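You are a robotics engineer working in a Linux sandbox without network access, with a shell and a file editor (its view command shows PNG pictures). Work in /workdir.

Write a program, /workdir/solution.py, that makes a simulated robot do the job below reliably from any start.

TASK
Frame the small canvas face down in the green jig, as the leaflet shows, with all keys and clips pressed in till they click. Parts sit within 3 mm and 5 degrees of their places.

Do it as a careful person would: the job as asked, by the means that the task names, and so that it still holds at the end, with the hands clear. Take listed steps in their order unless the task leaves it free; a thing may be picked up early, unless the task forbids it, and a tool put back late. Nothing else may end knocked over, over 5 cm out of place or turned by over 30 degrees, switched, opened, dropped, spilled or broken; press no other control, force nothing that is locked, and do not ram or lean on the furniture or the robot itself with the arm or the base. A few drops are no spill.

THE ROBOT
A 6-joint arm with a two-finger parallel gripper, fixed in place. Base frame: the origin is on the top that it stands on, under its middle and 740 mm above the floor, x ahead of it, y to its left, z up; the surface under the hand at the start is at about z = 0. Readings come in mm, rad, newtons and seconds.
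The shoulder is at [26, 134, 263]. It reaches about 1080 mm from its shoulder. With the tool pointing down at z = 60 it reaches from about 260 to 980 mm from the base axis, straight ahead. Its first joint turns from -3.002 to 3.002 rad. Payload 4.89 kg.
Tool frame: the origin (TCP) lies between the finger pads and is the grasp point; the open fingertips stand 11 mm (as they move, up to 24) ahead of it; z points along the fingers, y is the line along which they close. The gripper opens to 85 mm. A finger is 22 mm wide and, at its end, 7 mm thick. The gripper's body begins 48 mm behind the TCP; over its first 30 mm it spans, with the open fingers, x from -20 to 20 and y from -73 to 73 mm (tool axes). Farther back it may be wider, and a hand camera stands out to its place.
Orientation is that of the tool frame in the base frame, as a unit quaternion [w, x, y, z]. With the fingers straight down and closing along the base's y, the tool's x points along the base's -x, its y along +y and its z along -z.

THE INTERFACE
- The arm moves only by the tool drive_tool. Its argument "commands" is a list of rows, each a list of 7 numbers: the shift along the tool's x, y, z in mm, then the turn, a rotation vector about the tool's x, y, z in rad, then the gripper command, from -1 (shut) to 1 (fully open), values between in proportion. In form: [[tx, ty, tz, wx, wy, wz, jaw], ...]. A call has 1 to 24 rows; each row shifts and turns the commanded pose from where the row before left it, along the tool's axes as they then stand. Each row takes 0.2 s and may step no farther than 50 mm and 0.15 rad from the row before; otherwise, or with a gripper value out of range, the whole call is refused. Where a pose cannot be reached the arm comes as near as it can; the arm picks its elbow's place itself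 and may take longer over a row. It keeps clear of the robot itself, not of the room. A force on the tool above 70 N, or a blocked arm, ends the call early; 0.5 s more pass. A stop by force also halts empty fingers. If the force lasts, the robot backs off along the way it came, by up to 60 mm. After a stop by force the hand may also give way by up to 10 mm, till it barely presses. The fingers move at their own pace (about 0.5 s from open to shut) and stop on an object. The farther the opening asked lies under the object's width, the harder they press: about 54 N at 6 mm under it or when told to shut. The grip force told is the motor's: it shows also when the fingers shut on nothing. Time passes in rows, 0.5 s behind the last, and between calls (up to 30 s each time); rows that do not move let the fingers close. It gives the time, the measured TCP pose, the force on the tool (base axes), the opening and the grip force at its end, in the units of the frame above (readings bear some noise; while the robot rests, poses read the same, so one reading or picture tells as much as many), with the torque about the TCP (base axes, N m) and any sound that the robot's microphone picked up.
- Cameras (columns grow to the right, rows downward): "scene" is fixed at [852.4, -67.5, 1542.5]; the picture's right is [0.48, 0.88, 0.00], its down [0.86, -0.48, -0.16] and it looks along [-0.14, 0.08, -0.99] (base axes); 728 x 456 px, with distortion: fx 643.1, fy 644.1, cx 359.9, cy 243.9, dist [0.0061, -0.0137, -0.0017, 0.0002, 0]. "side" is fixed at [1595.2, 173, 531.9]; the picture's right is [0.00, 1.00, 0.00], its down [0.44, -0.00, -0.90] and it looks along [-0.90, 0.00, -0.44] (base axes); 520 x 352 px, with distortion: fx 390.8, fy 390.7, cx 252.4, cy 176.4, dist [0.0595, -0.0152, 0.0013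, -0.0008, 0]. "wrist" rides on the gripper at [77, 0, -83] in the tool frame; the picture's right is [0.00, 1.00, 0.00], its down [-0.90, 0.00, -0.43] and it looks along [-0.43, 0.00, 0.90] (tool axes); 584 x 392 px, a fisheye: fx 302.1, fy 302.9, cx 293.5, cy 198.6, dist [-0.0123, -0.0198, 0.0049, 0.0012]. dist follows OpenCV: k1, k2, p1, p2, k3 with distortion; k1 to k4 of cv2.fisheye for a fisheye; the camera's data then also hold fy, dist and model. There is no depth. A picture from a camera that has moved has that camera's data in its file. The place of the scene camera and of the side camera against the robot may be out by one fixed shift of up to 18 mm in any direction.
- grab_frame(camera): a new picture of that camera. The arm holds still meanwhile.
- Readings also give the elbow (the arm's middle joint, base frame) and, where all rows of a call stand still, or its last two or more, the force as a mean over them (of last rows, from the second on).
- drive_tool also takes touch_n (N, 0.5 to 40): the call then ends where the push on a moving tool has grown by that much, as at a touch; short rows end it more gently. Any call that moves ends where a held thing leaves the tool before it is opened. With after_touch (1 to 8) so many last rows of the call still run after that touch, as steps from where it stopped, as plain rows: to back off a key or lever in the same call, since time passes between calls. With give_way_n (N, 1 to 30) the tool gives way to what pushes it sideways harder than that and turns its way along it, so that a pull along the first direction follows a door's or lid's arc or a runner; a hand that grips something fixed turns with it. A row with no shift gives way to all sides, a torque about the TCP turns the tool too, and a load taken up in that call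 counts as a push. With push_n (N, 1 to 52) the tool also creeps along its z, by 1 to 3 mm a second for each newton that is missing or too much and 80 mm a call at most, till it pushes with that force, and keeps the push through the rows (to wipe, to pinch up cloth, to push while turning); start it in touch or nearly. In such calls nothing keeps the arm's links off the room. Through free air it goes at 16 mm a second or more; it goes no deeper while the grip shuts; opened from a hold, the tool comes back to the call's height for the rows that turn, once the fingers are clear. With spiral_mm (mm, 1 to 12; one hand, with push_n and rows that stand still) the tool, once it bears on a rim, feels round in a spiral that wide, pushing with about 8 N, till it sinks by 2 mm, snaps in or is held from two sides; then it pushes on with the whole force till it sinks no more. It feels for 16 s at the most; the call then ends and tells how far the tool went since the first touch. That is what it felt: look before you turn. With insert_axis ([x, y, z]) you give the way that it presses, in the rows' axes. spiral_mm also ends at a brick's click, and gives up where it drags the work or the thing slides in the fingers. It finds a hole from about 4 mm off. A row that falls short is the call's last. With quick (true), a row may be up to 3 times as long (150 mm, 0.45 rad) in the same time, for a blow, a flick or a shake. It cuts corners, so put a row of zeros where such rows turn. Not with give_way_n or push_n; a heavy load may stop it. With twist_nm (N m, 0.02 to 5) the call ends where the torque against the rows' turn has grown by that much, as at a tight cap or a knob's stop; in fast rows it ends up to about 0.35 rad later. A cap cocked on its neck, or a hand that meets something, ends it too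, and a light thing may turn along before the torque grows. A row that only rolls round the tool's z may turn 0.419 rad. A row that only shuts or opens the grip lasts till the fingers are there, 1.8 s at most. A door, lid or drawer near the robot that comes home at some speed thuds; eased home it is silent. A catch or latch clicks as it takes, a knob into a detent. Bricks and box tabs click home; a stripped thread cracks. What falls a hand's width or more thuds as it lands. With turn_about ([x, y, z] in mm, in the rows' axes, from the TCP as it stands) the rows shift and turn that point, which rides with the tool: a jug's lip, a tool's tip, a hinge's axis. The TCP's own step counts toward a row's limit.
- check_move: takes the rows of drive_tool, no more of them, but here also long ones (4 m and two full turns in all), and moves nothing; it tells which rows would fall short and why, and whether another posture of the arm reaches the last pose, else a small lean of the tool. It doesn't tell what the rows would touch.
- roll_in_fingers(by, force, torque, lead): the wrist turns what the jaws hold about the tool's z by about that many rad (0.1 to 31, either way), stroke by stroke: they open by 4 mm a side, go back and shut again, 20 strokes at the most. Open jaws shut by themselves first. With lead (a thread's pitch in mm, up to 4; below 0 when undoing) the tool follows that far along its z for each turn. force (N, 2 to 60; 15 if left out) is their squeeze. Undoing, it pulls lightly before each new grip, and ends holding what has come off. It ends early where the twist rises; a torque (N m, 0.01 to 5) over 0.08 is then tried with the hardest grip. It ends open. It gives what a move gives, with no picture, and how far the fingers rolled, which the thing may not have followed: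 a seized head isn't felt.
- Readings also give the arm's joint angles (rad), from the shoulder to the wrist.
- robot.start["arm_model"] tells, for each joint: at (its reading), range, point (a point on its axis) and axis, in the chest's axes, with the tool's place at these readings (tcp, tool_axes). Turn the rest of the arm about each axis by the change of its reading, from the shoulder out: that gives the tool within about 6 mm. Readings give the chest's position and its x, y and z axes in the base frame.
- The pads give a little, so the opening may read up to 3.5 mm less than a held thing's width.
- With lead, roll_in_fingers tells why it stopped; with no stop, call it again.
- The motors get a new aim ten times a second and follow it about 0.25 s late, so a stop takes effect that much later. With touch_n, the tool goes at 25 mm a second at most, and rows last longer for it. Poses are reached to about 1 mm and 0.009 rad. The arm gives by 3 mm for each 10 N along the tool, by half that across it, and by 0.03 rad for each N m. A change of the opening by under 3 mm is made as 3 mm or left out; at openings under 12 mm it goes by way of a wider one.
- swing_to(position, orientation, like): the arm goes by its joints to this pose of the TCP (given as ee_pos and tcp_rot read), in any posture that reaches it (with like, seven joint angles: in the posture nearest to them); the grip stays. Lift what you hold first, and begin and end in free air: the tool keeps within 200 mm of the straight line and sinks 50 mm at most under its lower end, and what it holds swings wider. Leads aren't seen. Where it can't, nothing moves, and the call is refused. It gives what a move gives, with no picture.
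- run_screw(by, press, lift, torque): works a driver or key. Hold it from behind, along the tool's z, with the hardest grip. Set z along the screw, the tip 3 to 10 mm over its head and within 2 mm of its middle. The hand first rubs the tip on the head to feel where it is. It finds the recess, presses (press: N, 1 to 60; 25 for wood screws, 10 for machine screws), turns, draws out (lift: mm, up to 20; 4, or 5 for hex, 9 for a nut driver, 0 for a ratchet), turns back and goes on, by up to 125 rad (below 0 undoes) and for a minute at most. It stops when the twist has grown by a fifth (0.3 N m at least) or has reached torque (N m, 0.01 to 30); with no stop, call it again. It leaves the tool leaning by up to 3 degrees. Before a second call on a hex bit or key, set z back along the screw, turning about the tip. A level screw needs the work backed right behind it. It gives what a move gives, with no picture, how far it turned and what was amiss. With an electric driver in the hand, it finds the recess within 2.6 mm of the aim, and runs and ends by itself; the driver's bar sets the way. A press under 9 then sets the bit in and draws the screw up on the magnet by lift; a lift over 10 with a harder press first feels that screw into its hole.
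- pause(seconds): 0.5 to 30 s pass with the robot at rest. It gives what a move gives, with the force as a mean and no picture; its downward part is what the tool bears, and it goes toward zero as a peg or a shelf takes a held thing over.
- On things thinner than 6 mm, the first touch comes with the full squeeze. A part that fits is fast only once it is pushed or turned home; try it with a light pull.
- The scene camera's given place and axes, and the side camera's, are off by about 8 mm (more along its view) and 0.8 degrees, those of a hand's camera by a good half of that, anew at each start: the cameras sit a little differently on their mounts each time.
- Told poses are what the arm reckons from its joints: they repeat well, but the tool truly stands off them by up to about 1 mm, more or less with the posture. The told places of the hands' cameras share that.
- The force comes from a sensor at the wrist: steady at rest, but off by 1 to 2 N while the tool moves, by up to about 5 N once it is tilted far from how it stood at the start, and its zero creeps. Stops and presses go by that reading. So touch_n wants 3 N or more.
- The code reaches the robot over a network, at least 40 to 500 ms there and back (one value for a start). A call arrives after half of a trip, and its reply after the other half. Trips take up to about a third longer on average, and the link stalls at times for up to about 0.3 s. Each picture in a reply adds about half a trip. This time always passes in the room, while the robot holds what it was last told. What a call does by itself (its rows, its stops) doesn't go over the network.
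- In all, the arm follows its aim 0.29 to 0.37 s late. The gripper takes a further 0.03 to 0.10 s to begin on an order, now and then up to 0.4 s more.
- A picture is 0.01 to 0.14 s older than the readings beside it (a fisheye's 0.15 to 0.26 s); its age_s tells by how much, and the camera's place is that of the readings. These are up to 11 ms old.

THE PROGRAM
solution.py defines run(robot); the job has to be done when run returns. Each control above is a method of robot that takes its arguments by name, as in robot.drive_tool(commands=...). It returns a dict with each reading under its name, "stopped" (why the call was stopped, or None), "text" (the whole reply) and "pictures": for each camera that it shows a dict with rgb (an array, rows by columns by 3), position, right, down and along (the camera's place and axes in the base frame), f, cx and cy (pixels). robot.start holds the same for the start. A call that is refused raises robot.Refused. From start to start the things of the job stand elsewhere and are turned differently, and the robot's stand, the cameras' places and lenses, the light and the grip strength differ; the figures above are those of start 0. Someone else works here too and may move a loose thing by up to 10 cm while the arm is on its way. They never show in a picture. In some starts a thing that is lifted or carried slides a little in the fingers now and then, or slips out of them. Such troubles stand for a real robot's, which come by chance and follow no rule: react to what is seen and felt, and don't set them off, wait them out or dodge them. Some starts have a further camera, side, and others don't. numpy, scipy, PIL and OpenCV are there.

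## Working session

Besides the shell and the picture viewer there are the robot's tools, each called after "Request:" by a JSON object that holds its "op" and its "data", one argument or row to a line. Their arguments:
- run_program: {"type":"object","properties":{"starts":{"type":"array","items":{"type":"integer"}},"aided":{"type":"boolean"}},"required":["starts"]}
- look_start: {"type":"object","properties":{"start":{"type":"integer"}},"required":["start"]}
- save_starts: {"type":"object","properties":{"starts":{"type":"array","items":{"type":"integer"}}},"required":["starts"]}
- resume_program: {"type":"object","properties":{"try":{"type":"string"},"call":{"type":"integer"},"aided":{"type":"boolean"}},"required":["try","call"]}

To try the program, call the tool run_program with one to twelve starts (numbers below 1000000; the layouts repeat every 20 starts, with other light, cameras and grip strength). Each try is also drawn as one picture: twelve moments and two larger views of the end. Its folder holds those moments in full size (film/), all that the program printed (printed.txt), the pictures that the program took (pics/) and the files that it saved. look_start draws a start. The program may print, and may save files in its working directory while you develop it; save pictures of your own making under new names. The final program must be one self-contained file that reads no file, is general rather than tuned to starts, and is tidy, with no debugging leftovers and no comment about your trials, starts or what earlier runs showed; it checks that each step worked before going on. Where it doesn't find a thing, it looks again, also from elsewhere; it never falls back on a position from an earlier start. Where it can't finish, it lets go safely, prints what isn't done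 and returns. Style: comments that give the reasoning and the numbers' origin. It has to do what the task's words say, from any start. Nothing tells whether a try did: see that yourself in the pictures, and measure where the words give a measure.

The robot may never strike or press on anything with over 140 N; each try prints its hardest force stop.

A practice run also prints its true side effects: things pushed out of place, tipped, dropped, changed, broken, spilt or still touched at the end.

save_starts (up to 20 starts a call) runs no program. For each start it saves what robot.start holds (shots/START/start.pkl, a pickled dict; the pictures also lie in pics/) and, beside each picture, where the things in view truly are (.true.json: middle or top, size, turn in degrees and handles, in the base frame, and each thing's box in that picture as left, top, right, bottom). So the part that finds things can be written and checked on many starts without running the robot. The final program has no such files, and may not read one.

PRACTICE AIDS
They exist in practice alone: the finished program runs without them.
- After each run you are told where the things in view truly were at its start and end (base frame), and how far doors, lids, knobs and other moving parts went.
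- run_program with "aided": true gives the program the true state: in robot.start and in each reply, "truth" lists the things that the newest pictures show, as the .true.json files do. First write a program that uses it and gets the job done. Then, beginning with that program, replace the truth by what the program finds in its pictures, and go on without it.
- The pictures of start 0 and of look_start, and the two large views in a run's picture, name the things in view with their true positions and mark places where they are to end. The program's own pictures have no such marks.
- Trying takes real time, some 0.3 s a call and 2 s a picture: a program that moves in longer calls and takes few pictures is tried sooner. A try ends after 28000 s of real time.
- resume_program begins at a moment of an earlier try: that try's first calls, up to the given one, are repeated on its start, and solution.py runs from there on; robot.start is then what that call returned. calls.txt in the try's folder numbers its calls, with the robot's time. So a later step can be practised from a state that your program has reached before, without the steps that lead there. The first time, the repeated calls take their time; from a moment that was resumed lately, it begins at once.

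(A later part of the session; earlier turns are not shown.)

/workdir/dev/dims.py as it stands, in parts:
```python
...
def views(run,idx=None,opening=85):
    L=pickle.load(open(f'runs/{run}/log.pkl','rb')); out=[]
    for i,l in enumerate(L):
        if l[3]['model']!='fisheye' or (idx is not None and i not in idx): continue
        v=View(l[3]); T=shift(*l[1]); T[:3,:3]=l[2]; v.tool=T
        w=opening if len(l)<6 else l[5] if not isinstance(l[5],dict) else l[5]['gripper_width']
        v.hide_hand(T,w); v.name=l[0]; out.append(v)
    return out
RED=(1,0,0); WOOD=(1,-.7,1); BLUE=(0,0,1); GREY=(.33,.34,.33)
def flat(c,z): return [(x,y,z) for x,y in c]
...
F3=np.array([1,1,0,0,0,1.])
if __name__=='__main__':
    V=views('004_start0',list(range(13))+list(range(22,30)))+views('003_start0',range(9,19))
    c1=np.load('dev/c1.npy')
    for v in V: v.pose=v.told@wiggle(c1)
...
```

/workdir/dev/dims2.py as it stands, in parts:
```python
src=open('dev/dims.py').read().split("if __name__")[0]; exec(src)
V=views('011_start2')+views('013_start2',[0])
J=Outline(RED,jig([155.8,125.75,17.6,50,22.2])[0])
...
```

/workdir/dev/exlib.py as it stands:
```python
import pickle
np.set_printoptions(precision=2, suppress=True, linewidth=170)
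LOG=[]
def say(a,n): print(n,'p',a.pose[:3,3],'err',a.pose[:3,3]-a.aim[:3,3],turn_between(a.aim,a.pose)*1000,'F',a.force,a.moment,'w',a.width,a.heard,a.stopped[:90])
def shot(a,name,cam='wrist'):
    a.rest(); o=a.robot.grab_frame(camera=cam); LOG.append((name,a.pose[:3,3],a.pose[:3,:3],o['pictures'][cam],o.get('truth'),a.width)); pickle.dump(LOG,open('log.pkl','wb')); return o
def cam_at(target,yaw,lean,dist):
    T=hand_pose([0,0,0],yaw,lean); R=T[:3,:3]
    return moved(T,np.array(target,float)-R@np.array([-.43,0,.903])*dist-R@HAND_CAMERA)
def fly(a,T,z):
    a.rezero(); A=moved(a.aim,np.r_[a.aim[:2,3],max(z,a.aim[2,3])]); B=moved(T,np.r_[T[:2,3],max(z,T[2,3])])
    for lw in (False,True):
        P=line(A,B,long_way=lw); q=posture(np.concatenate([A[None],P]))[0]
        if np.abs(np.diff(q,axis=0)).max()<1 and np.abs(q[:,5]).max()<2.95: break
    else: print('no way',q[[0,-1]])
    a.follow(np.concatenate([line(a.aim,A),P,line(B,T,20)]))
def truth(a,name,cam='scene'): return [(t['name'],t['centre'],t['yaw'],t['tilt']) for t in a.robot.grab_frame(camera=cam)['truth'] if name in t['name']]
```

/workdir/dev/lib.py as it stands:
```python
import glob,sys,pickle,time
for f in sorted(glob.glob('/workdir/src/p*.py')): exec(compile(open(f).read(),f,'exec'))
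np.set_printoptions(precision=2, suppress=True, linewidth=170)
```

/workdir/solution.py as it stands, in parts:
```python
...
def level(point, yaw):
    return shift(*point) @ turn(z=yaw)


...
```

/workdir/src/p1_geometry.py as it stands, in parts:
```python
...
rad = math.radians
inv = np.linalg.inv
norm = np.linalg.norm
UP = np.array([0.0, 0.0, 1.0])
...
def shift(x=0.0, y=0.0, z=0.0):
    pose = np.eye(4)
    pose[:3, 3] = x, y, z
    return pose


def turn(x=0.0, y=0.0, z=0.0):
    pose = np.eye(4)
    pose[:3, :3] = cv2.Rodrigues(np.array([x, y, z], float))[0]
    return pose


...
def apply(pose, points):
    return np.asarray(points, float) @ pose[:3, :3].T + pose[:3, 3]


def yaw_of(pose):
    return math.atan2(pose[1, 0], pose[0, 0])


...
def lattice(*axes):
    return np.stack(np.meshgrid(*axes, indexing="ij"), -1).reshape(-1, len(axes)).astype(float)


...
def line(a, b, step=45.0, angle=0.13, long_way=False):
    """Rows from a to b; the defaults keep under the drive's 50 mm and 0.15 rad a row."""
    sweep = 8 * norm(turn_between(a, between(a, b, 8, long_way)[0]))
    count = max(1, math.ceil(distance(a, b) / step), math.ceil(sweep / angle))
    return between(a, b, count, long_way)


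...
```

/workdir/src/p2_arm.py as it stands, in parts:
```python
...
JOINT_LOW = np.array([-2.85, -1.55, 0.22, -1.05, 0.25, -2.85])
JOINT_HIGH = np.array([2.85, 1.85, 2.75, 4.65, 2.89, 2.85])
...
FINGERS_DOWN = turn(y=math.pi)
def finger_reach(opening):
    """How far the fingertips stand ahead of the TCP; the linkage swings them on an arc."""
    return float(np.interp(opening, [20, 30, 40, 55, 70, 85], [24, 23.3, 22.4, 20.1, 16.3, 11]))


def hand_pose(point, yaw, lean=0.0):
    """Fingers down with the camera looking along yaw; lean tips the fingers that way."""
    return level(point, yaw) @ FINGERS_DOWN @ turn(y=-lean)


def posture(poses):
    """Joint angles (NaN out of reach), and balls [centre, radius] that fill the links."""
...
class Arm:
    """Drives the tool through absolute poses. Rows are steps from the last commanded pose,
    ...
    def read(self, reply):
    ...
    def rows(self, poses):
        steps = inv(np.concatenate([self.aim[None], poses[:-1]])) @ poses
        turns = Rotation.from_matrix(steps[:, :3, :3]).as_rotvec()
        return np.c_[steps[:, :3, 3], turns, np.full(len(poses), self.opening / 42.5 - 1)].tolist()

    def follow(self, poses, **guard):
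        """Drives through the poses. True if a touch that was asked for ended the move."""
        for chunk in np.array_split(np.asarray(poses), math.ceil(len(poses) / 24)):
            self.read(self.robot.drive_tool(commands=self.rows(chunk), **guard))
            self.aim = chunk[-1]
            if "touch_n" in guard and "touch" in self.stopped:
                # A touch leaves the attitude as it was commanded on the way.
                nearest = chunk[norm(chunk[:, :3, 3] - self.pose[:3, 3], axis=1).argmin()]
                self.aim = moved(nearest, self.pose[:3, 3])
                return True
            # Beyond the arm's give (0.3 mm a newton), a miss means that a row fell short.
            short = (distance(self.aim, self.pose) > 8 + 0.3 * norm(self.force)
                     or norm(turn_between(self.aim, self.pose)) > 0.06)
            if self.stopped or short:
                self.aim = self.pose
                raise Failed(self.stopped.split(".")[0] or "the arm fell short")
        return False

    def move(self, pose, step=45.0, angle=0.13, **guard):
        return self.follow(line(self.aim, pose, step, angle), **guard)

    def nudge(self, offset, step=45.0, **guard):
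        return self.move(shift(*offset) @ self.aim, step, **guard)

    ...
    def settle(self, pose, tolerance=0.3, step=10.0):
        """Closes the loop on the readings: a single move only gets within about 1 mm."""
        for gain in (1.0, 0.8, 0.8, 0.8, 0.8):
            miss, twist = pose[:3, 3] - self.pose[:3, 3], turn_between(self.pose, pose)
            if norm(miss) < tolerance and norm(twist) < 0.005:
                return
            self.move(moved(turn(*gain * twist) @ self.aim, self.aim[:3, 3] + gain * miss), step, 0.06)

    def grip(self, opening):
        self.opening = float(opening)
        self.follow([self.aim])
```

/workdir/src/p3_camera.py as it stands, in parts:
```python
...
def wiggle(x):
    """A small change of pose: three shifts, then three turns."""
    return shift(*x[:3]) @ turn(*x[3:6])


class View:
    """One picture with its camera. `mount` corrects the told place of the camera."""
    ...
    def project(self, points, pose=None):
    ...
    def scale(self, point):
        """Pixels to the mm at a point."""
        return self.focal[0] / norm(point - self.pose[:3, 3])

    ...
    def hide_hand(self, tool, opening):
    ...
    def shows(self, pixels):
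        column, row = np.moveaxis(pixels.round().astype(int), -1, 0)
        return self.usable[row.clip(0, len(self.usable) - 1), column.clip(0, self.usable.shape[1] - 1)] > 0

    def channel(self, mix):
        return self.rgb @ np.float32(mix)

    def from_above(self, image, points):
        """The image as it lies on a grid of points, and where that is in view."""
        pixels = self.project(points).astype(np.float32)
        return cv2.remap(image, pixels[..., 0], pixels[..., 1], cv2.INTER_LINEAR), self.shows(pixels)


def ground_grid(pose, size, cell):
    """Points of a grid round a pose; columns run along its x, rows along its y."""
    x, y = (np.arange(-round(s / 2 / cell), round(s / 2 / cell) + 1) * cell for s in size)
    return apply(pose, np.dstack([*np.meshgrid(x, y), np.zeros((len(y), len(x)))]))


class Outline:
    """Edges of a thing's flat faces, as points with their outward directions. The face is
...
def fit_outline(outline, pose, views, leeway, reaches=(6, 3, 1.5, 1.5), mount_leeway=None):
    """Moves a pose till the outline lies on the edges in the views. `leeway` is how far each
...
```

View /workdir/view/a.jpg

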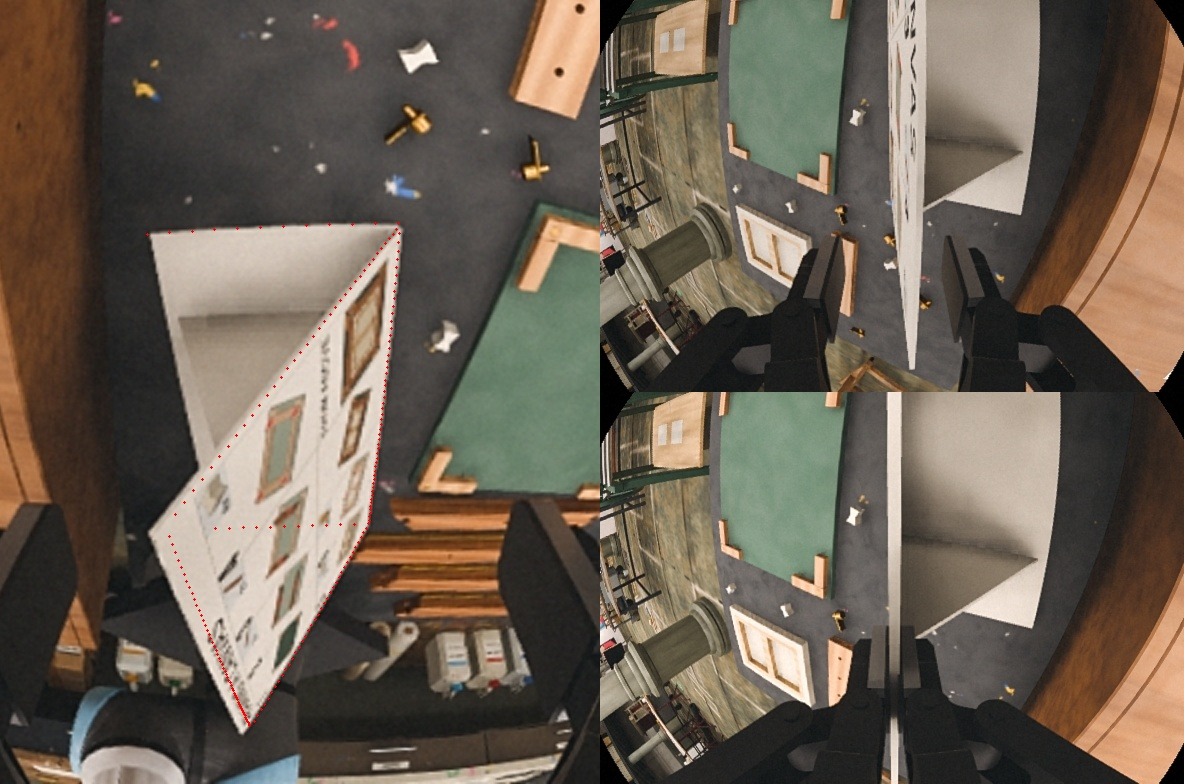

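```bash
cd /workdir; cat > src/p4_parts.py <<'E'
# ----------------------------------------------------------------------------------------
# The things: sizes in mm, measured with the hand camera and the jaws
# ----------------------------------------------------------------------------------------

# Colour mixes (red, green, blue) in which a material stands out from its surroundings.
WOOD = (1.0, -0.7, 1.0)    # brass and the green plate come out as dark as the bench
WHITE = (0.0, 0.0, 1.0)    # wood and brass have little blue
BRASS = (0.0, 1.0, -1.35)  # wood comes out near zero, grey and white below

PLATE_TOP, BLOCK_TOP = 12.0, 22.2
MOULDING_WIDTH, MOULDING_HEIGHT, LIP_WIDTH, LIP_HEIGHT = 34.0, 24.0, 7.0, 6.0
FRAME_LENGTH, FRAME_WIDTH = 310.0, 250.0
FRAME_TOP = PLATE_TOP + MOULDING_HEIGHT
HOLE_OFFSET = 2.0  # the clip's hole lies so far inward of a moulding's middle line
KEY_HEIGHT, CANVAS_HEIGHT, CROSSBAR_WIDTH, STRETCHER_WIDTH = 16.0, 18.0, 22.0, 28.0
KNOB_WIDTH, KNOB_TOP, TAB_THICKNESS, PIN_LENGTH = 13.0, 12.0, 1.6, 10.0
# The leaflet's origin is the middle of its front edge; BOARD has y up its face.
BOARD = shift(z=2.0) @ turn(x=rad(60))
BOARD_WIDTH, BOARD_LENGTH, FOOT_DEPTH = 420.0, 303.0, 193.0


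def at_height(corners, z):
    return np.c_[corners, np.full(len(corners), z)]


def rectangle(x0, x1, y0, y1, z):
    return at_height([(x0, y0), (x1, y0), (x1, y1), (x0, y1)], z)


def circle(x, y, radius, z, sides=10):
    angles = np.arange(sides) * math.tau / sides
    return at_height(np.c_[x + radius * np.cos(angles), y + radius * np.sin(angles)], z)


def moulding_outline(length):
    """Origin under the middle of the body, y toward the lip. Each mitre has half a dovetail
    slot, 10.4 deep, that widens from 7.6 to 15."""
    middle = np.array([length / 2 - 17, 0.0])
    along, into = np.array([-1, 1]) / math.sqrt(2), np.array([-1, -1]) / math.sqrt(2)
    end = np.array([(length / 2, -17), middle - 3.8 * along, middle - 7.5 * along + 10.4 * into,
                    middle + 7.5 * along + 10.4 * into, middle + 3.8 * along, (length / 2 - 34, 17)])
    return Outline(WOOD, [at_height(np.vstack([end, end[::-1] * [-1, 1]]), MOULDING_HEIGHT)],
                   [circle(0, HOLE_OFFSET, 3.4, MOULDING_HEIGHT)])


BLOCK = np.array([(155.8, 125.8), (105.8, 125.8), (105.8, 143.4), (173.4, 143.4), (173.4, 75.8), (155.8, 75.8)])
JIG = Outline(WOOD, [at_height(BLOCK * corner, BLOCK_TOP) for corner in lattice([-1, 1], [-1, 1])])
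MOULDINGS = {length: moulding_outline(length) for length in (FRAME_LENGTH, FRAME_WIDTH)}
HOLDER = Outline(WOOD, [rectangle(-105, 105, -25, 25, 16)], [circle(x, 0, 3.7, 16) for x in (-75, -25, 25, 75)])
CANVAS = Outline(WHITE, [rectangle(-120, 120, -90, 90, CANVAS_HEIGHT)])
LEAFLET = Outline(WHITE, [rectangle(-BOARD_WIDTH / 2, BOARD_WIDTH / 2, 0, BOARD_LENGTH, 0)], spacing=15)
SLOT = Outline(WOOD, [], [at_height([(10.4, -7.5), (10.4, 7.5), (0, 3.8), (-10.4, 7.5), (-10.4, -7.5), (0, -3.8)], 0)])
HOLE = Outline(WOOD, [], [circle(0, 0, 3.4, 0, 16)])


class Solid:
    """A small part made of convex prisms, to be drawn and compared with pictures. Each
    prism comes with an anchor; drawing the far anchors first hides what should be hidden."""

    def __init__(self, mix, prisms, attitudes):
        self.mix, self.attitudes = mix, attitudes
        self.anchors = np.array([anchor for _, _, _, anchor in prisms], float)
        self.corners, self.faces, normals = np.zeros((0, 3)), [], []
        for k, (base, z0, z1, _) in enumerate(prisms):
            base, n, first = np.asarray(base, float)[:, :2], len(base), len(self.corners)
            self.corners = np.vstack([self.corners, at_height(base, z0), at_height(base, z1)])
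            faces = [np.arange(n), n + np.arange(n)]
            faces += [np.array([i, (i + 1) % n, n + (i + 1) % n, n + i]) for i in range(n)]
            self.faces += [(k, first + face) for face in faces]
            sides = np.cross(at_height(np.roll(base, -1, 0) - base, 0), UP)
            normals += [-UP, UP, *(sides / norm(sides, axis=1, keepdims=True))]
        self.normals = np.array(normals)
        self.on_face = self.corners[[face[0] for _, face in self.faces]]
        self.middle = (self.corners.min(0) + self.corners.max(0)) / 2

    def resting(self, attitude, point):
        """The pose with its middle over a point and its lowest corner at that point's height."""
        corners = apply(attitude, self.corners - self.middle)
        return shift(*point) @ shift(z=-corners[:, 2].min()) @ attitude @ shift(*-self.middle)

    def draw(self, view, pose, origin, size):
        """Two layers for a square of the picture: cover, and light from above."""
        eye = apply(inv(pose), view.pose[:3, 3])
        pixels = (((view.project(apply(pose, self.corners)) - origin) * 3 + 1) * 16).round().astype(np.int32)
        light = (self.normals @ pose[2, :3]).clip(0) * 255
        facing = np.sum((eye - self.on_face) * self.normals, 1) > 0
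        layers = np.zeros((3 * size, 3 * size, 2), np.uint8)
        for prism in np.argsort(-norm(self.anchors - eye, axis=1)):
            for (k, face), shown, shade in zip(self.faces, facing, light):
                if k == prism and shown:
                    cv2.fillConvexPoly(layers, pixels[face], (255, shade), shift=4)
        small = cv2.resize(layers, (size, size), interpolation=cv2.INTER_AREA)
        return cv2.GaussianBlur(small.astype(np.float32) / 255, (0, 0), 1.1)


# The key's origin is its middle, x its long axis. It stands, lies on a side or is on end.
KEY = Solid(WHITE, [([(0, -3.6), (10, -7.2), (10, 7.2), (0, 3.6)], -8, 8, (5, 0, 0)),
                    ([(0, 3.6), (-10, 7.2), (-10, -7.2), (0, -3.6)], -8, 8, (-5, 0, 0))],
            [np.eye(4), turn(x=math.pi / 2), turn(y=math.pi / 2)])
# The clip's origin is on its pin, under the tab; x runs along the tab, z toward the knob.
# It lies on either side, leans on something, stands on its knob, or on its pin and tab.
CLIP = Solid(BRASS, [(circle(0, 0, 2.8, 0, 12), -PIN_LENGTH, 0, (0, 0, -0.8)),
                     (rectangle(-7, 27, -7, 7, 0), 0, TAB_THICKNESS, (0, 0, 0.8)),
                     (circle(0, 0, KNOB_WIDTH / 2, 0, 16), TAB_THICKNESS, KNOB_TOP, (0, 0, 2.4))],
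             [turn(x=rad(a)) for a in (90, -90, 125, -125, 55, -55, 180)] + [turn(y=rad(22))])


class Patch:
    """The square of a picture round a small part, in that part's colour mix."""

    def __init__(self, view, solid, point, radius):
        self.view, self.solid = view, solid
        self.size = 2 * math.ceil(radius * view.scale(point)) + 1
        self.origin = view.project(point).round() - self.size // 2
        pixels = self.origin + np.dstack(np.meshgrid(np.arange(self.size), np.arange(self.size)))
        image = cv2.GaussianBlur(view.channel(solid.mix), (0, 0), 0.7)
        self.image = cv2.remap(image, pixels.astype(np.float32), None, cv2.INTER_NEAREST)
        self.usable = view.shows(pixels)
        # What is darker than the ground says nothing: shadows, or white for a brass part.
        self.ground = np.median(self.image[self.usable]) if self.usable.any() else 0.0
        self.image = np.where(self.usable, np.maximum(self.image - self.ground, 0), 0).astype(np.float32)

    def draw(self, pose):
        return self.solid.draw(self.view, pose, self.origin, self.size)

    def near(self, pose, margin=4.0):
        """The pixels on and just round the part, so that its neighbours do not count."""
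        cover = (self.draw(pose)[..., 0] < 0.3).astype(np.uint8)
        return self.usable & (cv2.distanceTransform(cover, cv2.DIST_L2, 3) < margin * self.view.scale(pose[:3, 3]))

    def misses(self, pose, pixels):
        """What the drawing leaves unexplained; the squares sum to 1 where it explains nothing."""
        wanted = self.image[pixels] - self.image[pixels].mean()
        layers = self.draw(pose)[pixels]
        layers = layers - layers.mean(0)
        weights = np.linalg.solve(layers.T @ layers + 1e-3 * np.eye(2), layers.T @ wanted)
        if weights.sum() < 0:
            weights *= 0
        return (wanted - layers @ weights) / (norm(wanted) + 1e-6)


def fit_solid(solid, pose, views, leeway, rounds=6):
    """Moves a pose, about the part's middle and along the base axes, till the drawing matches
    the views. Returns it with the share of the contrast that it explains."""
    centre = apply(pose, solid.middle)
    patches = [Patch(view, solid, centre, 28) for view in views]
    spread, free = np.array(leeway, float), np.flatnonzero(leeway)
    probe = np.array([0.35, 0.35, 0.35, 0.03, 0.03, 0.03])  # about a pixel's worth each

    def placed(x):
        return shift(*centre) @ wiggle(x) @ shift(*-centre) @ pose

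    x, match = np.zeros(6), 0.0
    for _ in range(rounds):
        areas = [(patch, patch.near(placed(x))) for patch in patches]
        areas = [(patch, pixels) for patch, pixels in areas if pixels.sum() > 40]
        if not areas:
            return pose, 0.0

        def misses(x):
            return np.concatenate([patch.misses(placed(x), pixels) for patch, pixels in areas])

        miss = misses(x)
        match = 1 - miss @ miss / len(areas)
        slopes = np.column_stack([(misses(x + d) - misses(x - d)) / 2 for d in np.diag(probe)[free]])
        prior = 0.03 * probe[free] / spread[free]
        step = -np.linalg.solve(slopes.T @ slopes + np.diag(prior ** 2),
                                slopes.T @ miss + prior ** 2 * x[free] / probe[free])
        x[free] += (1.3 * step).clip(-5, 5) * probe[free]
        if np.abs(step).max() < 0.15:
            break
    return placed(x), match


def search_solid(solid, point, view, attitudes, reach=12.0, keep=4):
    """Tries each attitude at each turn near a point of the ground: [(match, pose)], best first."""
    centre = point + 8 * UP
    wide = Patch(view, solid, centre, 22 + reach)
    margin = round(reach * view.scale(centre))
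    along_ground = inv((view.project(centre + np.eye(3)[:2]) - view.project(centre)).T)
    found = []
    for attitude in attitudes:
        tries = []
        for yaw in np.arange(0, math.tau, rad(15)):
            pose = solid.resting(turn(z=yaw) @ attitude, point)
            layers = solid.draw(view, pose, wide.origin + margin, wide.size - 2 * margin)
            # Bright on the lit faces, dark in a band round them, nothing asked farther out.
            look = layers[..., 1] + 0.15 * layers[..., 0]
            look -= cv2.GaussianBlur(look, (0, 0), 3 * view.scale(centre))
            _, score, _, spot = cv2.minMaxLoc(cv2.matchTemplate(wide.image, look / norm(look), cv2.TM_CCORR))
            tries.append((score, shift(*along_ground @ (np.array(spot) - margin)) @ pose))
        found += sorted(tries, key=lambda t: -t[0])[:2]
    found.sort(key=lambda t: -t[0])
    fits = [fit_solid(solid, pose, [view], (3, 3, 0, 0, 0, 0.3), 4)[::-1] for _, pose in found[:keep]]
    return sorted(fits, key=lambda t: -t[0])


E
cat > dev/small0.py <<'E'
src=open('dev/dims.py').read().split("if __name__")[0]; exec(src.replace("WOOD=(1,-.7,1); ",""))
V=views('003_start0',[13,14,15,16]); c1=wiggle(np.load('dev/c1.npy'))
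for v in V: v.pose=v.told@c1
ims=[]
def show(solid,pose,v):
    p=Patch(v,solid,apply(pose,solid.middle),28); o=p.origin.astype(int)
    rgb=cv2.getRectSubPix(v.rgb,(p.size,p.size),tuple(map(float,p.origin+p.size//2)))[...,::-1]; d=p.draw(pose)
    ims.append(np.vstack([cv2.resize(np.float32(a),(220,220),interpolation=cv2.INTER_CUBIC) for a in(rgb*1.2,np.dstack([p.image/p.image.max()*255,p.image/p.image.max()*255,d[...,1]*200+d[...,0]*55]))]))
for solid,P,vs in((CLIP,[686,357,0.],V[1:]),(KEY,[782,244,0.],V[:1]),(CLIP,[594,388,0.],V[2:3])):
    for v in vs:
        t=time.time(); F=search_solid(solid,np.array(P),v,solid.attitudes); print(round(time.time()-t,2),[(round(m,3),apply(T,solid.middle),T[2,:3],round(math.degrees(yaw_of(T)),1)) for m,T in F[:3]])
        show(solid,F[0][1],v)
    t=time.time(); T,m=fit_solid(solid,F[0][1],vs,(3,3,3,.3,.3,.3)); print('joint',round(time.time()-t,2),m,T[:3,3],T[2,:3],math.degrees(yaw_of(T)))
cv2.imwrite('view/a.jpg',np.hstack(ims).clip(0,255).astype(np.uint8))
E
python3 dev/small0.py
```

```text
0.45 [(np.float64(0.788), array([684.54, 357.34,   7.  ]), array([ 0., -1.,  0.]), 127.5), (np.float64(0.788), array([684.48, 357.4 ,   7.  ]), array([ 0., -1.,  0.]), 127.4), (np.float64(0.453), array([683.  , 357.77,   7.  ]), array([0., 1., 0.]), 118.7)]
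0.32 [(np.float64(0.934), array([685.64, 356.75,   7.  ]), array([ 0., -1.,  0.]), 127.3), (np.float64(0.934), array([685.65, 356.74,   7.  ]), array([ 0., -1.,  0.]), 127.3), (np.float64(0.713), array([687.  , 357.51,  11.63]), array([ 0.  , -0.82, -0.57]), 127.4)]
0.33 [(np.float64(0.934), array([685.97, 356.76,   7.  ]), array([ 0., -1.,  0.]), 127.1), (np.float64(0.933), array([686.01, 356.78,   7.  ]), array([ 0., -1.,  0.]), 127.0), (np.float64(0.573), array([697.29, 350.09,   7.  ]), array([0., 1., 0.]), 12.6)]
joint 0.08 0.8776635399272016 [692.41 349.76   6.06] [ 0.   -1.    0.02] 127.42884824772983
0.15 [(np.float64(0.976), array([781.23, 244.72,   8.  ]), array([0., 0., 1.]), 1.2), (np.float64(0.976), array([781.23, 244.72,   8.  ]), array([0., 0., 1.]), -178.8), (np.float64(0.638), array([782.59, 244.27,   7.2 ]), array([0., 1., 0.]), -178.1)]
joint 0.05 0.9841122187694583 [781.7  244.81   7.81] [0.05 0.01 1.  ] 1.3005762129872083
0.35 [(np.float64(0.757), array([593.47, 388.6 ,   7.  ]), array([ 0., -1.,  0.]), 4.2), (np.float64(0.748), array([593.41, 388.8 ,   7.  ]), array([ 0., -1.,  0.]), 5.0), (np.float64(0.483), array([585.01, 390.69,   7.5 ]), array([-0.37,  0.  ,  0.93]), 116.3)]
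joint 0.08 0.7600757973613137 [584.74 384.91   9.35] [-0.02 -1.    0.01] 4.904461797562787
```

View /workdir/view/a.jpg

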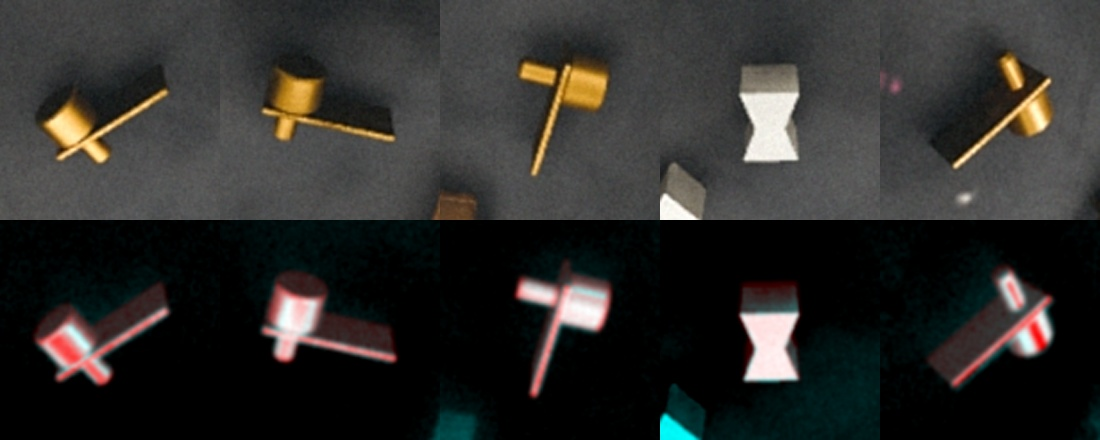

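```bash
cd /workdir; sed -i 's/^BRASS = .*/BRASS = (0.3, 0.7, -1.0)   # grey and white come out near zero/' src/p4_parts.py; cat >> dev/exlib.py <<'E'
MOUNT=np.eye(4)
def look(a,name):
    o=shot(a,name); v=View(o['pictures']['wrist'],MOUNT); v.hide_hand(a.pose,a.width); v.truth=o.get('truth'); return v
def tr(v,name,near): 
    T=[t for t in v.truth if name in t['name']]
    if not T: return None
    t=min(T,key=lambda t:norm(np.subtract(t['centre'][:2],near[:2]))); return (t['centre'],t['yaw'],t['tilt'],t['foot_top_z'])
def desc(T): return (T[:3,3],round(math.degrees(yaw_of(T)),1),T[2,:3])
def best(Ts,key=None):
    Ts=np.array(Ts); q,c,r=posture(Ts); ok=np.all((q>JOINT_LOW)&(q<JOINT_HIGH),1)&((c[...,2]-r).min(1)>20)
    cost=np.where(ok,abs(q[:,5]) if key is None else key(q),99); print('best',ok.sum(),q[cost.argmin()]); return Ts[cost.argmin()]
def push(a,f,**kw):
    o=a.robot.drive_tool(commands=a.rows(np.array([a.aim]*3)),push_n=f,**kw); a.read(o); a.aim=a.pose; say(a,'push %d'%f); return o
E
sed -i 's/if "touch_n" in guard and "touch" in self.stopped:/if "as much as was asked" in self.stopped:/' src/p2_arm.py
cat > dev/ex10.py <<'E'
def run(robot):
    global MOUNT
    MOUNT=wiggle([3.1,-4.5,3.0,-.005,-.003,-.010])
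    a=Arm(robot); J=level([597.1,110.2,0],rad(45.05)); a.grip(42)
    C=level([917,346,0],rad(39))
    fly(a,cam_at(C[:3,3]-[60,30,0],rad(39),0,300),120); v=look(a,'canvas'); C,s,_=fit_outline(CANVAS,C,[v],(3,3,0,0,0,.03)); print(desc(C),s)
    G=hand_pose([-106,0,5+finger_reach(28)],math.pi/2)
    fly(a,shift(z=25)@C@G,90); a.move(C@G,3,touch_n=4); a.grip(0); say(a,'bar')
    a.nudge([0,0,48],15); say(a,'lifted'); v=look(a,'held'); print(tr(v,'canvas',C[:3,3]))
    D=J@level([0,0,36.5],math.pi/2); fly(a,shift(z=10)@D@G,60); a.move(D@G,2,touch_n=5); say(a,'set'); a.grip(42); a.nudge([0,0,60],20)
    fly(a,cam_at(D[:3,3],rad(45),rad(-20),280),120); v=look(a,'canvas'); print(tr(v,'small',D[:3,3]))
    C,s,_=fit_outline(CANVAS,J@level([0,0,36],math.pi/2),[v],(3,3,0,0,0,.03)); print(desc(C),s)
    G=hand_pose([0,0,6+finger_reach(22)],-math.pi/2)
    fly(a,shift(z=25)@C@G,110); a.move(C@G,3,touch_n=4); a.grip(0); say(a,'cross'); a.nudge([0,0,8],10)
    D=J@shift(z=18); fly(a,shift(z=23)@D@G,60); a.settle(shift(z=21)@D@G); v=look(a,'held'); print(tr(v,'small',D[:3,3]))
    a.move(shift(z=-3)@D@G,2,touch_n=5); say(a,'in'); a.grip(36); a.nudge([0,0,60],20)
    v=look(a,'canvas in'); print(tr(v,'small',D[:3,3]))
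    for P,hole in (([762,434,0.],[522.1,186,36]),([597,450,0.],[671.9,34.6,36])):
        hole=np.array(hole,float); P=np.array(P); inward=math.atan2(*(J[:2,3]-hole[:2])[::-1])
        fly(a,cam_at(hole,rad(20),rad(-20),140),110); v=look(a,'hole'); H,s,_=fit_outline(HOLE,shift(*hole),[v],(2,2,0,0,0,0),(3,2,1.5)); print('hole',H[:3,3],s); hole=H[:3,3]
        a.grip(26); fly(a,cam_at(P,rad(30),rad(-15),170),110); v=look(a,'clip'); m,T=search_solid(CLIP,P,v,CLIP.attitudes)[0]; print(m,desc(T))
        al=rad(15); up=np.array([0,np.sign(T[2,1]),0]); G=np.eye(4); G[:3,2]=-math.cos(al)*up-math.sin(al)*UP; G[:3,0]=math.cos(al)*UP-math.sin(al)*up; G[:3,1]=np.cross(G[:3,2],G[:3,0])
        G[:3,3]=up*(-6.2+11*math.sin(al))+UP*(2.8+11*math.cos(al))-24*G[:3,2]
        print(posture((T@G)[None])[0]); fly(a,shift(z=35)@T@G,90); v2=look(a,'clip'); T,m=fit_solid(CLIP,T,[v,v2],(2,2,0,0,0,.1)); print(m,desc(T))
        a.move(shift(z=16)@T@G,10); a.settle(shift(z=16)@T@G); a.move(shift(z=3)@T@G,2,touch_n=4); a.settle(T@G,step=2); say(a,'around'); look(a,'around'); a.grip(0); say(a,'knob')
        a.nudge([0,0,50],15); v=look(a,'held'); print(tr(v,'clip',P))
        A=best([level(hole,y)@G for y in np.radians(np.arange(0,360,10))],key=lambda q:abs(q[:,4]-1.57)*.3+abs(q[:,5])*.2-q[:,2]*.2)
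        a.nudge([0,0,40]); fly(a,hand_pose([640,80,130],yaw_of(A@inv(FINGERS_DOWN))),130); fly(a,shift(z=40)@A,110); say(a,'over'); look(a,'over'); a.settle(shift(z=14)@A); v=look(a,'over'); print(tr(v,'clip',hole))
        print(a.move(shift(z=2)@A,1.5,touch_n=4)); say(a,'pin')
        if a.pose[2,3]-A[2,3]>6:
            o=push(a,6,spiral_mm=3,insert_axis=list(map(float,-a.aim[2,:3]))); print(o['text'][:300])
        v=look(a,'pinned'); print(tr(v,'clip',hole)); a.grip(26); a.move(a.aim@shift(z=-25),8); a.nudge([0,0,60])
        y=yaw_of(A@inv(G)); Gk=hand_pose([0,0,3.5+24],math.pi); fly(a,shift(z=35)@level(hole,y)@Gk,120); v=look(a,'standing'); print(tr(v,'clip',hole))
        T,m=fit_solid(CLIP,level(hole+UP,y),[v],(0,0,0,0,0,.2)); print(m,desc(T),math.degrees(y))
        Gk=min((hand_pose([0,0,4+24],k) for k in (math.pi,0)),key=lambda G:max(abs(posture(np.array([T@G,level(hole,inward)@G]))[0][:,5])))
        fly(a,shift(z=20)@T@Gk,95); a.move(T@Gk,2,touch_n=4); a.grip(0); say(a,'top grip')
        fly(a,level(hole+UP,inward)@Gk,0); say(a,'turned'); v=look(a,'turned'); print(tr(v,'clip',hole))
        for f in (6,12,20,30,40,50):
            if push(a,f).get('heard'): break
        a.nudge([0,0,.3*norm(a.force)]); a.grip(26); a.nudge([0,0,40],15); v=look(a,'done'); print(tr(v,'clip',hole))
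E
cat src/p*.py dev/exlib.py dev/ex10.py > solution.py
```

```text
(no output)
```

Request:
{"op": "resume_program", "data": {
  "try": "010_start5",
  "call": 232,
  "aided": true
}}

```text
start 5: the program crashed; ended at 457 s after 100 calls; force stops 2, the hardest at 86 N; side effects: none; picture: runs/014_start5/film.png
truly, at the start (base frame, mm): long frame moulding middle [418.0, -32.0, 12.0], turned -43.0 degrees; short frame moulding middle [366.0, -205.0, 12.0], turned 141.0 degrees; long frame moulding middle [402.0, -110.0, 12.0], turned -44.0 degrees; short frame moulding middle [215.0, -228.0, 12.0], turned -40.0 degrees; small canvas middle [917.0, 346.0, 9.0], turned 39.0 degrees; dovetail key middle [494.0, 330.0, 8.0], turned -20.0 degrees; canvas clip middle [762.0, 434.0, 7.0], turned -97.0 degrees; dovetail key middle [715.0, 293.0, 8.0], turned 30.0 degrees; canvas clip middle [597.0, 450.0, 7.0], turned 140.0 degrees; dovetail key middle [546.0, 588.0, 8.0], turned -75.0 degrees; canvas clip middle [566.0, 529.0, 7.0], turned -126.0 degrees; dovetail key middle [694.0, 334.0, 8.0], turned 135.0 degrees; canvas clip middle [788.0, 644.0, 7.0], turned -57.0 degrees; leaflet middle [337.0, 370.0, 133.0], turned 45.0 degrees; proof sheet middle [35.0, 672.0, 160.0], its own corners [[215.0, 703.0, 160.0], [66.0, 851.0, 160.0], [-144.0, 641.0, 160.0], [5.0, 493.0, 160.0]], 100% lying open
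truly, at the end (base frame, mm): long frame moulding middle [524.0, 183.0, 24.0], turned -135.0 degrees; short frame moulding middle [693.0, 205.0, 24.0], turned 135.0 degrees; long frame moulding middle [672.0, 35.0, 24.0], turned 45.0 degrees; short frame moulding middle [503.0, 14.0, 24.0], turned -45.0 degrees; small canvas middle [599.0, 110.0, 27.0], turned 45.0 degrees; dovetail key middle [519.0, 399.0, 7.0], turned 79.0 degrees; canvas clip middle [530.0, 178.0, 37.0], turned -134.0 degrees; dovetail key middle [772.0, 131.0, 28.0], turned 45.0 degrees; canvas clip middle [597.0, 450.0, 7.0], turned 140.0 degrees; dovetail key middle [546.0, 588.0, 8.0], turned -75.0 degrees; canvas clip middle [566.0, 529.0, 7.0], turned -126.0 degrees; dovetail key middle [620.0, 283.0, 28.0], turned 135.0 degrees; canvas clip middle [788.0, 644.0, 7.0], turned -57.0 degrees; leaflet middle [337.0, 370.0, 133.0], turned 45.0 degrees; clip holder middle [728.0, 488.0, 8.0], turned 45.0 degrees
 F [ 5.1 -1.3  1.7] [-0.07 -0.16  0.06] w 14.0  stopped in row 6: the force on the tool changed by as much as was asked; the commanded pos
push 6 p [541.7 183.7  58.8] err [0. 0. 0.] [0. 0. 0.] F [ 3.61 -1.83  6.59] [-0.01 -0.07 -0.03] w 14.0  stopped in row 3: it sank and bears again, or is held from two sides; the commanded pose i
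time_s: 420.0
ee_pos: [541.7, 183.7, 58.8]
tcp_rot: [-0.577, -0.004, 0.816, 0.005]
wrist_force: [4.7, -1.3, 4.9]
mean force: [3.61, -1.83, 6.59]
moment: [-0.01, -0.07, -0.03]
gripper_width: 14.0
gripper_force: 55.4
joint angles: [0.068, 1.068, 0.0, 1.141, 0.981, 1.503, 0.009]
elbow: [431.0, 31.9, 46
([523.0, 194.0, 38.0], 5.0, 2, [27.0, 50.0])
([522.0, 194.0, 38.0], 6.0, 0, [28.0, 49.0])
0.45951487512754374 (array([523.84, 184.24,  37.  ]), 95.1, array([0., 0., 1.])) 90.0
top grip p [522.9 184.7  65.4] err [-0.94  0.46  0.4 ] [ 2.95 -2.7  -0.2 ] F [-0.43 -0.12  0.67] [ 0.   -0.07  0.01] w 14.0  
turned p [523.1 184.3  65.3] err [0.15 0.1  0.3 ] [ 2.15 -5.23 -1.49] F [ 0.8 -0.2  0.3] [-0.02  0.11 -0.01] w 14.0  
([530.0, 178.0, 38.0], -134.0, 1, [27.0, 49.0])
push 6 p [523.5 184.2  65.1] err [0. 0. 0.] [0. 0. 0.] F [-0.46 -0.36  5.85] [-0.01  0.12 -0.01] w 14.0  
push 12 p [523.5 184.2  65.1] err [0. 0. 0.] [0. 0. 0.] F [-0.41 -1.01 11.23] [-0.02  0.12 -0.02] w 14.0  
push 20 p [523.5 184.2  64.9] err [0. 0. 0.] [0. 0. 0.] F [-1.97 -1.5  18.54] [-0.07  0.15  0.  ] w 14.0  
push 30 p [523.6 184.   63.9] err [0. 0. 0.] [0. 0. 0.] F [-5.71 -1.59 26.55] [-0.11  0.27 -0.04] w 14.0 snap 
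Traceback (most recent call last):
  File "solution.py", line 673, in run
    a.nudge([0,0,.3*norm(a.force)]); a.grip(26); a.nudge([0,0,40],15); v=look(a,'done'); print(tr(v,'clip',hole))
                                                 ~~~~~~~^^^^^^^^^^^^^
  File "solution.py", line 224, in nudge
    return self.move(shift(*offset) @ self.aim, step, **guard)
           ~~~~~~~~~^^^^^^^^^^^^^^^^^^^^^^^^^^^^^^^^^^^^^^^^^^
  File "solution.py", line 221, in move
    return self.follow(line(self.aim, pose, step, angle), **guard)
           ~~~~~~~~~~~^^^^^^^^^^^^^^^^^^^^^^^^^^^^^^^^^^^^^^^^^^^^
  File "solution.py", line 217, in follow
    raise Failed(self.stopped.split(".")[0] or "the arm fell short")
<run_path>.Failed: the arm fell short
```

```bash
cd /workdir; cut -c1-200 runs/014_start5/printed.txt | head -27; tail -8 runs/014_start5/calls.txt; python3 - <<'E'
import pickle,cv2,numpy as np
L=pickle.load(open('runs/014_start5/log.pkl','rb')); print([(i,l[0]) for i,l in enumerate(L)])
ims=[cv2.resize(L[i][3]['rgb'][:,:,::-1],(500,336)) for i in (1,3,4,7,8,9,11,13,14)]
cv2.imwrite('view/a.jpg',np.vstack([np.hstack(ims[i:i+3]) for i in (0,3,6)]))
E
```

```text
(array([916.81, 346.55,   0.  ]), 39.3, array([0., 0., 1.])) 1.0
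bar p [834.4 278.4  29.3] err [-0.33 -1.08  0.86] [-2.76  3.52  1.3 ] F [-0.67  0.01  0.85] [ 0.05 -0.22 -0.11] w 28.0  
lifted p [834.  278.8  76.9] err [-0.73 -0.68  0.46] [-5.42  2.57 -1.37] F [ 0.1  0.2 -1.8] [-0.17  0.17 -0.03] w 28.0  
([917.0, 345.0, 56.0], 39.0, 0, [47.0, 65.0])
set p [672.   35.2  66.7] err [-0.12 -0.11  1.76] [ 0.   -0.   -4.84] F [-0.8  0.  -1. ] [-0.17 -0.24  0.  ] w 28.0  
([598.0, 110.0, 45.0], 135.0, 0, [36.0, 54.0])
(array([597.01, 110.51,  36.  ]), 134.9, array([0., 0., 1.])) 0.9879518072289156
cross p [596.8 109.4  66.6] err [-0.21 -1.11  0.74] [-4.46  0.32 -1.71] F [-0.12 -0.42  0.82] [ 0.09 -0.11 -0.05] w 22.0  
([599.0, 109.0, 47.0], 45.0, 0, [38.0, 57.0])
in p [598.  109.6  66.6] err [0. 0. 0.] [-3.01  2.78 -4.76] F [-0.1 -0.2 -0.8] [ 0.    0.   -0.01] w 22.0  stopped in row 4: the force on the tool changed by as much as was asked; the commanded pos
([598.0, 109.0, 27.0], 45.0, 0, [18.0, 36.0])
hole [522.95 184.2   36.  ] 1.0
0.8894636192597941 (array([771.11, 431.72,   7.  ]), 158.1, array([ 0., -1.,  0.]))
[[ 0.31  0.99  1.27  2.43  1.37 -0.86]]
0.8954178320952662 (array([771.07, 431.45,   7.  ]), 157.6, array([ 0., -1.,  0.]))
around p [763.3 413.   26.7] err [-0.1  -0.73 -0.17] [-1.92 -3.25 -8.04] F [-0.7  0.3 -0.4] [-0.06 -0.13 -0.05] w 26.0  
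knob p [763.4 413.1  26.9] err [-0.   -0.63  0.03] [-0.84 -3.18  0.98] F [-0.31  0.47 -0.06] [-0.08 -0.09 -0.03] w 14.0  
([762.0, 434.0, 57.0], -16.0, 90, [49.0, 64.0])
best 26 [0.07 1.13 1.07 0.89 1.5  0.02]
over p [542.3 185.1  95.6] err [-0.48  0.9  -0.04] [-4.02  3.61 -1.96] F [ 5.4 -0.2  1.1] [-0.07 -0.11  0.14] w 14.0  
([523.0, 195.0, 51.0], 4.0, 0, [40.0, 62.0])
True
pin p [542.8 184.7  65.4] err [0. 0. 0.] [-5.31  0.11 -1.6 ] F [ 5.1 -1.3  1.7] [-0.07 -0.16  0.06] w 14.0  stopped in row 6: the force on the tool changed by as much as was asked; the commanded pos
push 6 p [541.7 183.7  58.8] err [0. 0. 0.] [0. 0. 0.] F [ 3.61 -1.83  6.59] [-0.01 -0.07 -0.03] w 14.0  stopped in row 3: it sank and bears again, or is held from two sides; the commanded pose i
time_s: 420.0
ee_pos: [541.7, 183.7, 58.8]
tcp_rot: [-0.577, -0.004, 0.816, 0.005]
325 448.0 s grab_frame
326 449.4 s drive_tool
327 450.7 s drive_tool
328 452.1 s drive_tool
329 453.4 s drive_tool
330 454.4 s drive_tool
331 455.9 s drive_tool
332 457.3 s drive_tool
[(0, 'canvas'), (1, 'held'), (2, 'canvas'), (3, 'held'), (4, 'canvas in'), (5, 'hole'), (6, 'clip'), (7, 'clip'), (8, 'around'), (9, 'held'), (10, 'over'), (11, 'over'), (12, 'pinned'), (13, 'standing'), (14, 'turned')]
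```

View /workdir/view/a.jpg

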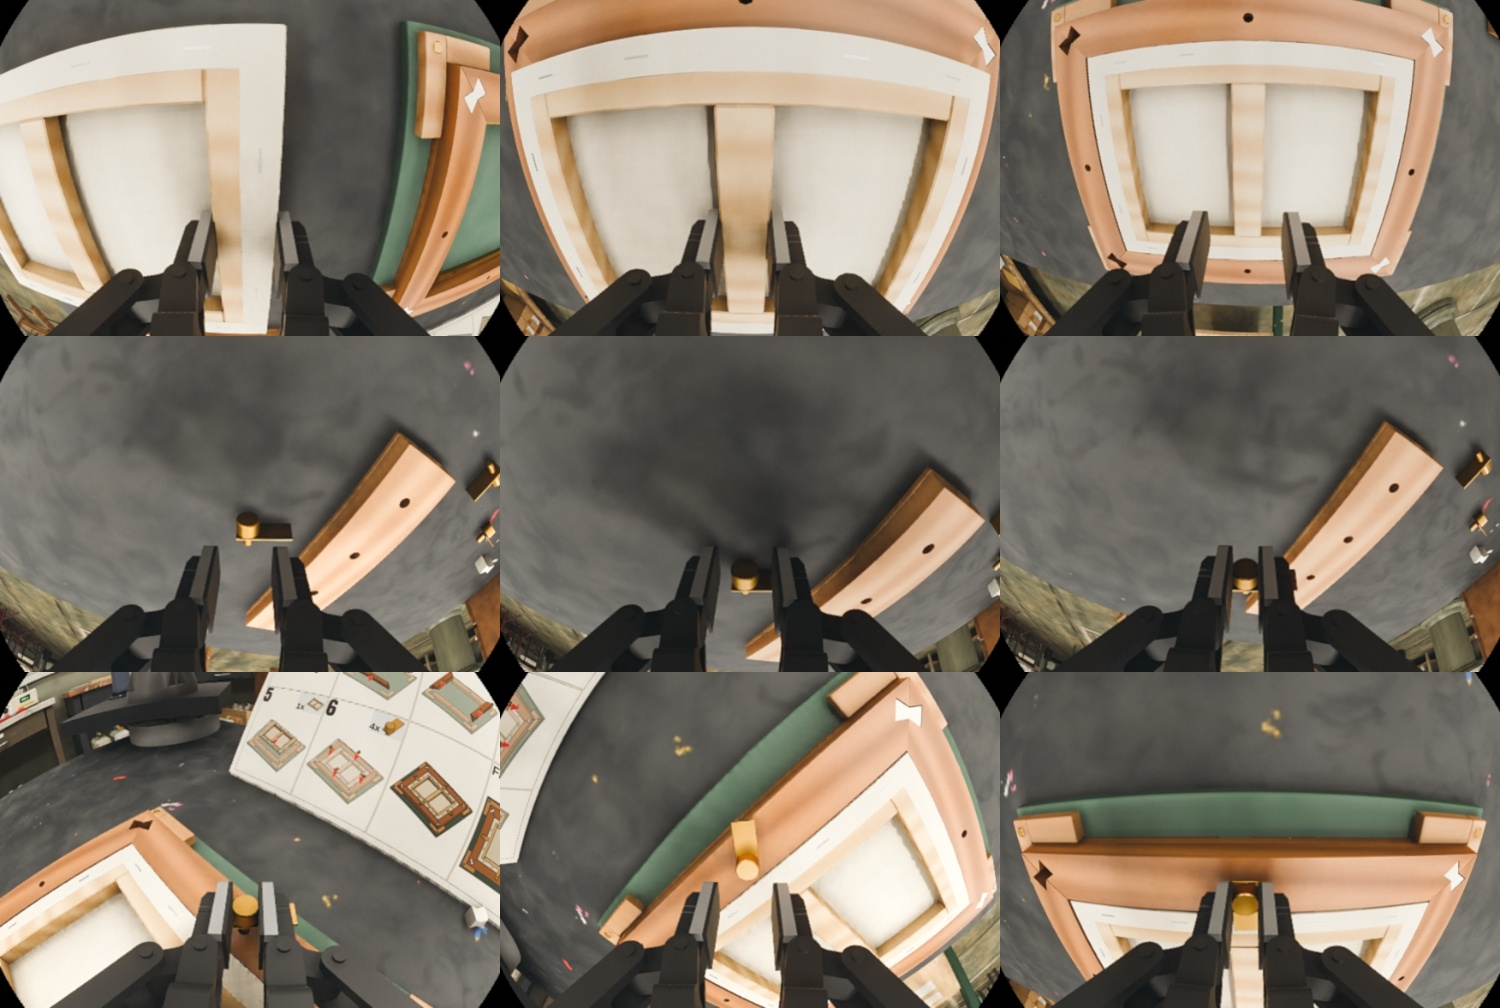

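```bash
cd /workdir; cat dev/ex5.py | cut -c1-220; python3 - <<'E'
src=open('dev/dims.py').read().split("if __name__")[0]; exec(src.replace("WOOD=(1,-.7,1); ",""))
V=views('011_start2'); m=wiggle([.8,.73,7.54,-.00667,.003,.00594])
ims=[]
for v in (V[0],V[3]):
    v.pose=v.told@m; im,_=v.from_above(v.rgb,ground_grid(shift(50,0,100),(400,400),1)); im=np.ascontiguousarray((255*(im/255).clip(0,1)**.5)[...,::-1].astype(np.uint8))
    for k in range(0,400,50): cv2.line(im,(k,0),(k,400),(0,255,255),1); cv2.line(im,(0,k),(400,k),(0,255,255),1)
    ims.append(im)
V=views('014_start5',[13]); v=V[0]; v.pose=v.told@wiggle([3.1,-4.5,3.0,-.005,-.003,-.010]); u=v.project(np.array([523,190,40.])).astype(int); c=v.rgb[u[1]-50:u[1]+50,u[0]-50:u[0]+50]
print(c[50,45],c[20,47],c[50,70],c[80,80])
f=lambda a:cv2.resize(np.dstack([np.uint8(255*(a-a.min())/np.ptp(a))]*3),(401,401))
ims+= [f(c@np.float32([-.6,1.5,-1])),f(c@np.float32([0,1,-1.2]))]
cv2.imwrite('view/a.jpg',np.hstack(ims))
E
```

```text
def run(robot):
    a = Arm(robot)
    a.go([*a.cp[:2], 380]); a.go([575, 150, 380]); a.go([575, 150, 330])
    T = truth(a, 'moulding')
    T = sorted(T, key=lambda t: (t['name'], -t['centre'][1]))
    for t, ta, off in ((T[0], JA + math.pi, 125), (T[1], JA, 125), (T[2], JA + math.pi / 2, 155), (T[3], JA - math.pi / 2, 155)):
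        inw = U(ta + math.pi / 2); al = U(ta)
        g = JC - (off - 17) * inw
        for attempt in range(3):
            ya = rad(t['yaw']); c = np.array(t['centre'], float) - 3.5 * U(ya + math.pi / 2)
            sh = 0 if off == 125 else 30 * np.sign(U(ya) @ (c - [60, 0, 0]))
            c = c + sh * U(ya)
            k = best_k(ya, c, ta, g)
            a.grip(48); fly(a, c, ya + k, z=90)
            t2 = truth(a, t['name'], t['centre'], 'wrist')
            if t2['centre'] == t['centre']: break
            t = t2; print('moved')
        print(robot.check_move(commands=[[0, 0, 58, 0, 0, 0, 1]])['text'])
        a.go([*c[:2], 55]); a.go([*c[:2], 10 + 23], touch_n=5, step=3); a.say('down')
        a.grip(0); a.say('gripped')
        a.go([*c[:2], 90]); a.say('lifted')
        g = g + sh * al; g[2] = 45
        fly(a, g, ta + k, z=90); R = down(ta + k)
        if off == 125:
            tilt = Rot.from_rotvec(inw * rad(3.5)).as_matrix()
            a.go(g + 2 * inw - 3 * al + [0, 0, 35], tilt @ R)
            a.go(g + 2 * inw - 3 * al + [0, 0, 13], tilt @ R, touch_n=4, step=3); a.say('tilted')
            a.go(g + 2 * inw + 2.5 * al + [0, 0, 13], tilt @ R, step=1); a.say('preload')
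            a.go(g + 2 * inw + 1.4 * al + [0, 0, 1], R, step=2); a.say('level')
            a.go(g - 1.2 * inw + [0, 0, 0.5], R, step=1); a.say('out')
            a.go(g - 0.5 * inw + [0, 0, 0], R, step=1); a.say('out')
        else:
            a.go(g - 3 * inw + [0, 0, 28], R)
            a.go(g - 3 * inw + [0, 0, 13], R, touch_n=4, step=3); a.say('between')
            a.go(g + 0.8 * inw + [0, 0, 13], R, step=1); a.say('preload')
            a.go(g + 0.8 * inw + [0, 0, 0], R, step=2, touch_n=12); a.say('down')
            a.go(g, R, step=2); a.say('relax')
        a.grip(46); a.say('open'); a.go([*a.cp[:2], 90])
    R = down(JA, rad(-20)); a.go(cam_at(JC, R, 300), R); o = a.shot('frame')
    print([brief(t) for t in o['truth'] if 'mould' in t['name']])
    for su, sv in ((1, 1), (1, -1), (-1, -1), (-1, 1)):
        c = JC + U(JA) * su * 138 + U(JA + math.pi / 2) * sv * 108 + [0, 0, 36]
        R = down(0, rad(-15)); a.go(cam_at(c, R, 150), R); a.shot('corner')
    a.go([600, 110, 120], down(0))
[190. 110.   5.] [244. 198. 136.] [222. 164. 117.] [245. 240. 229.]
```

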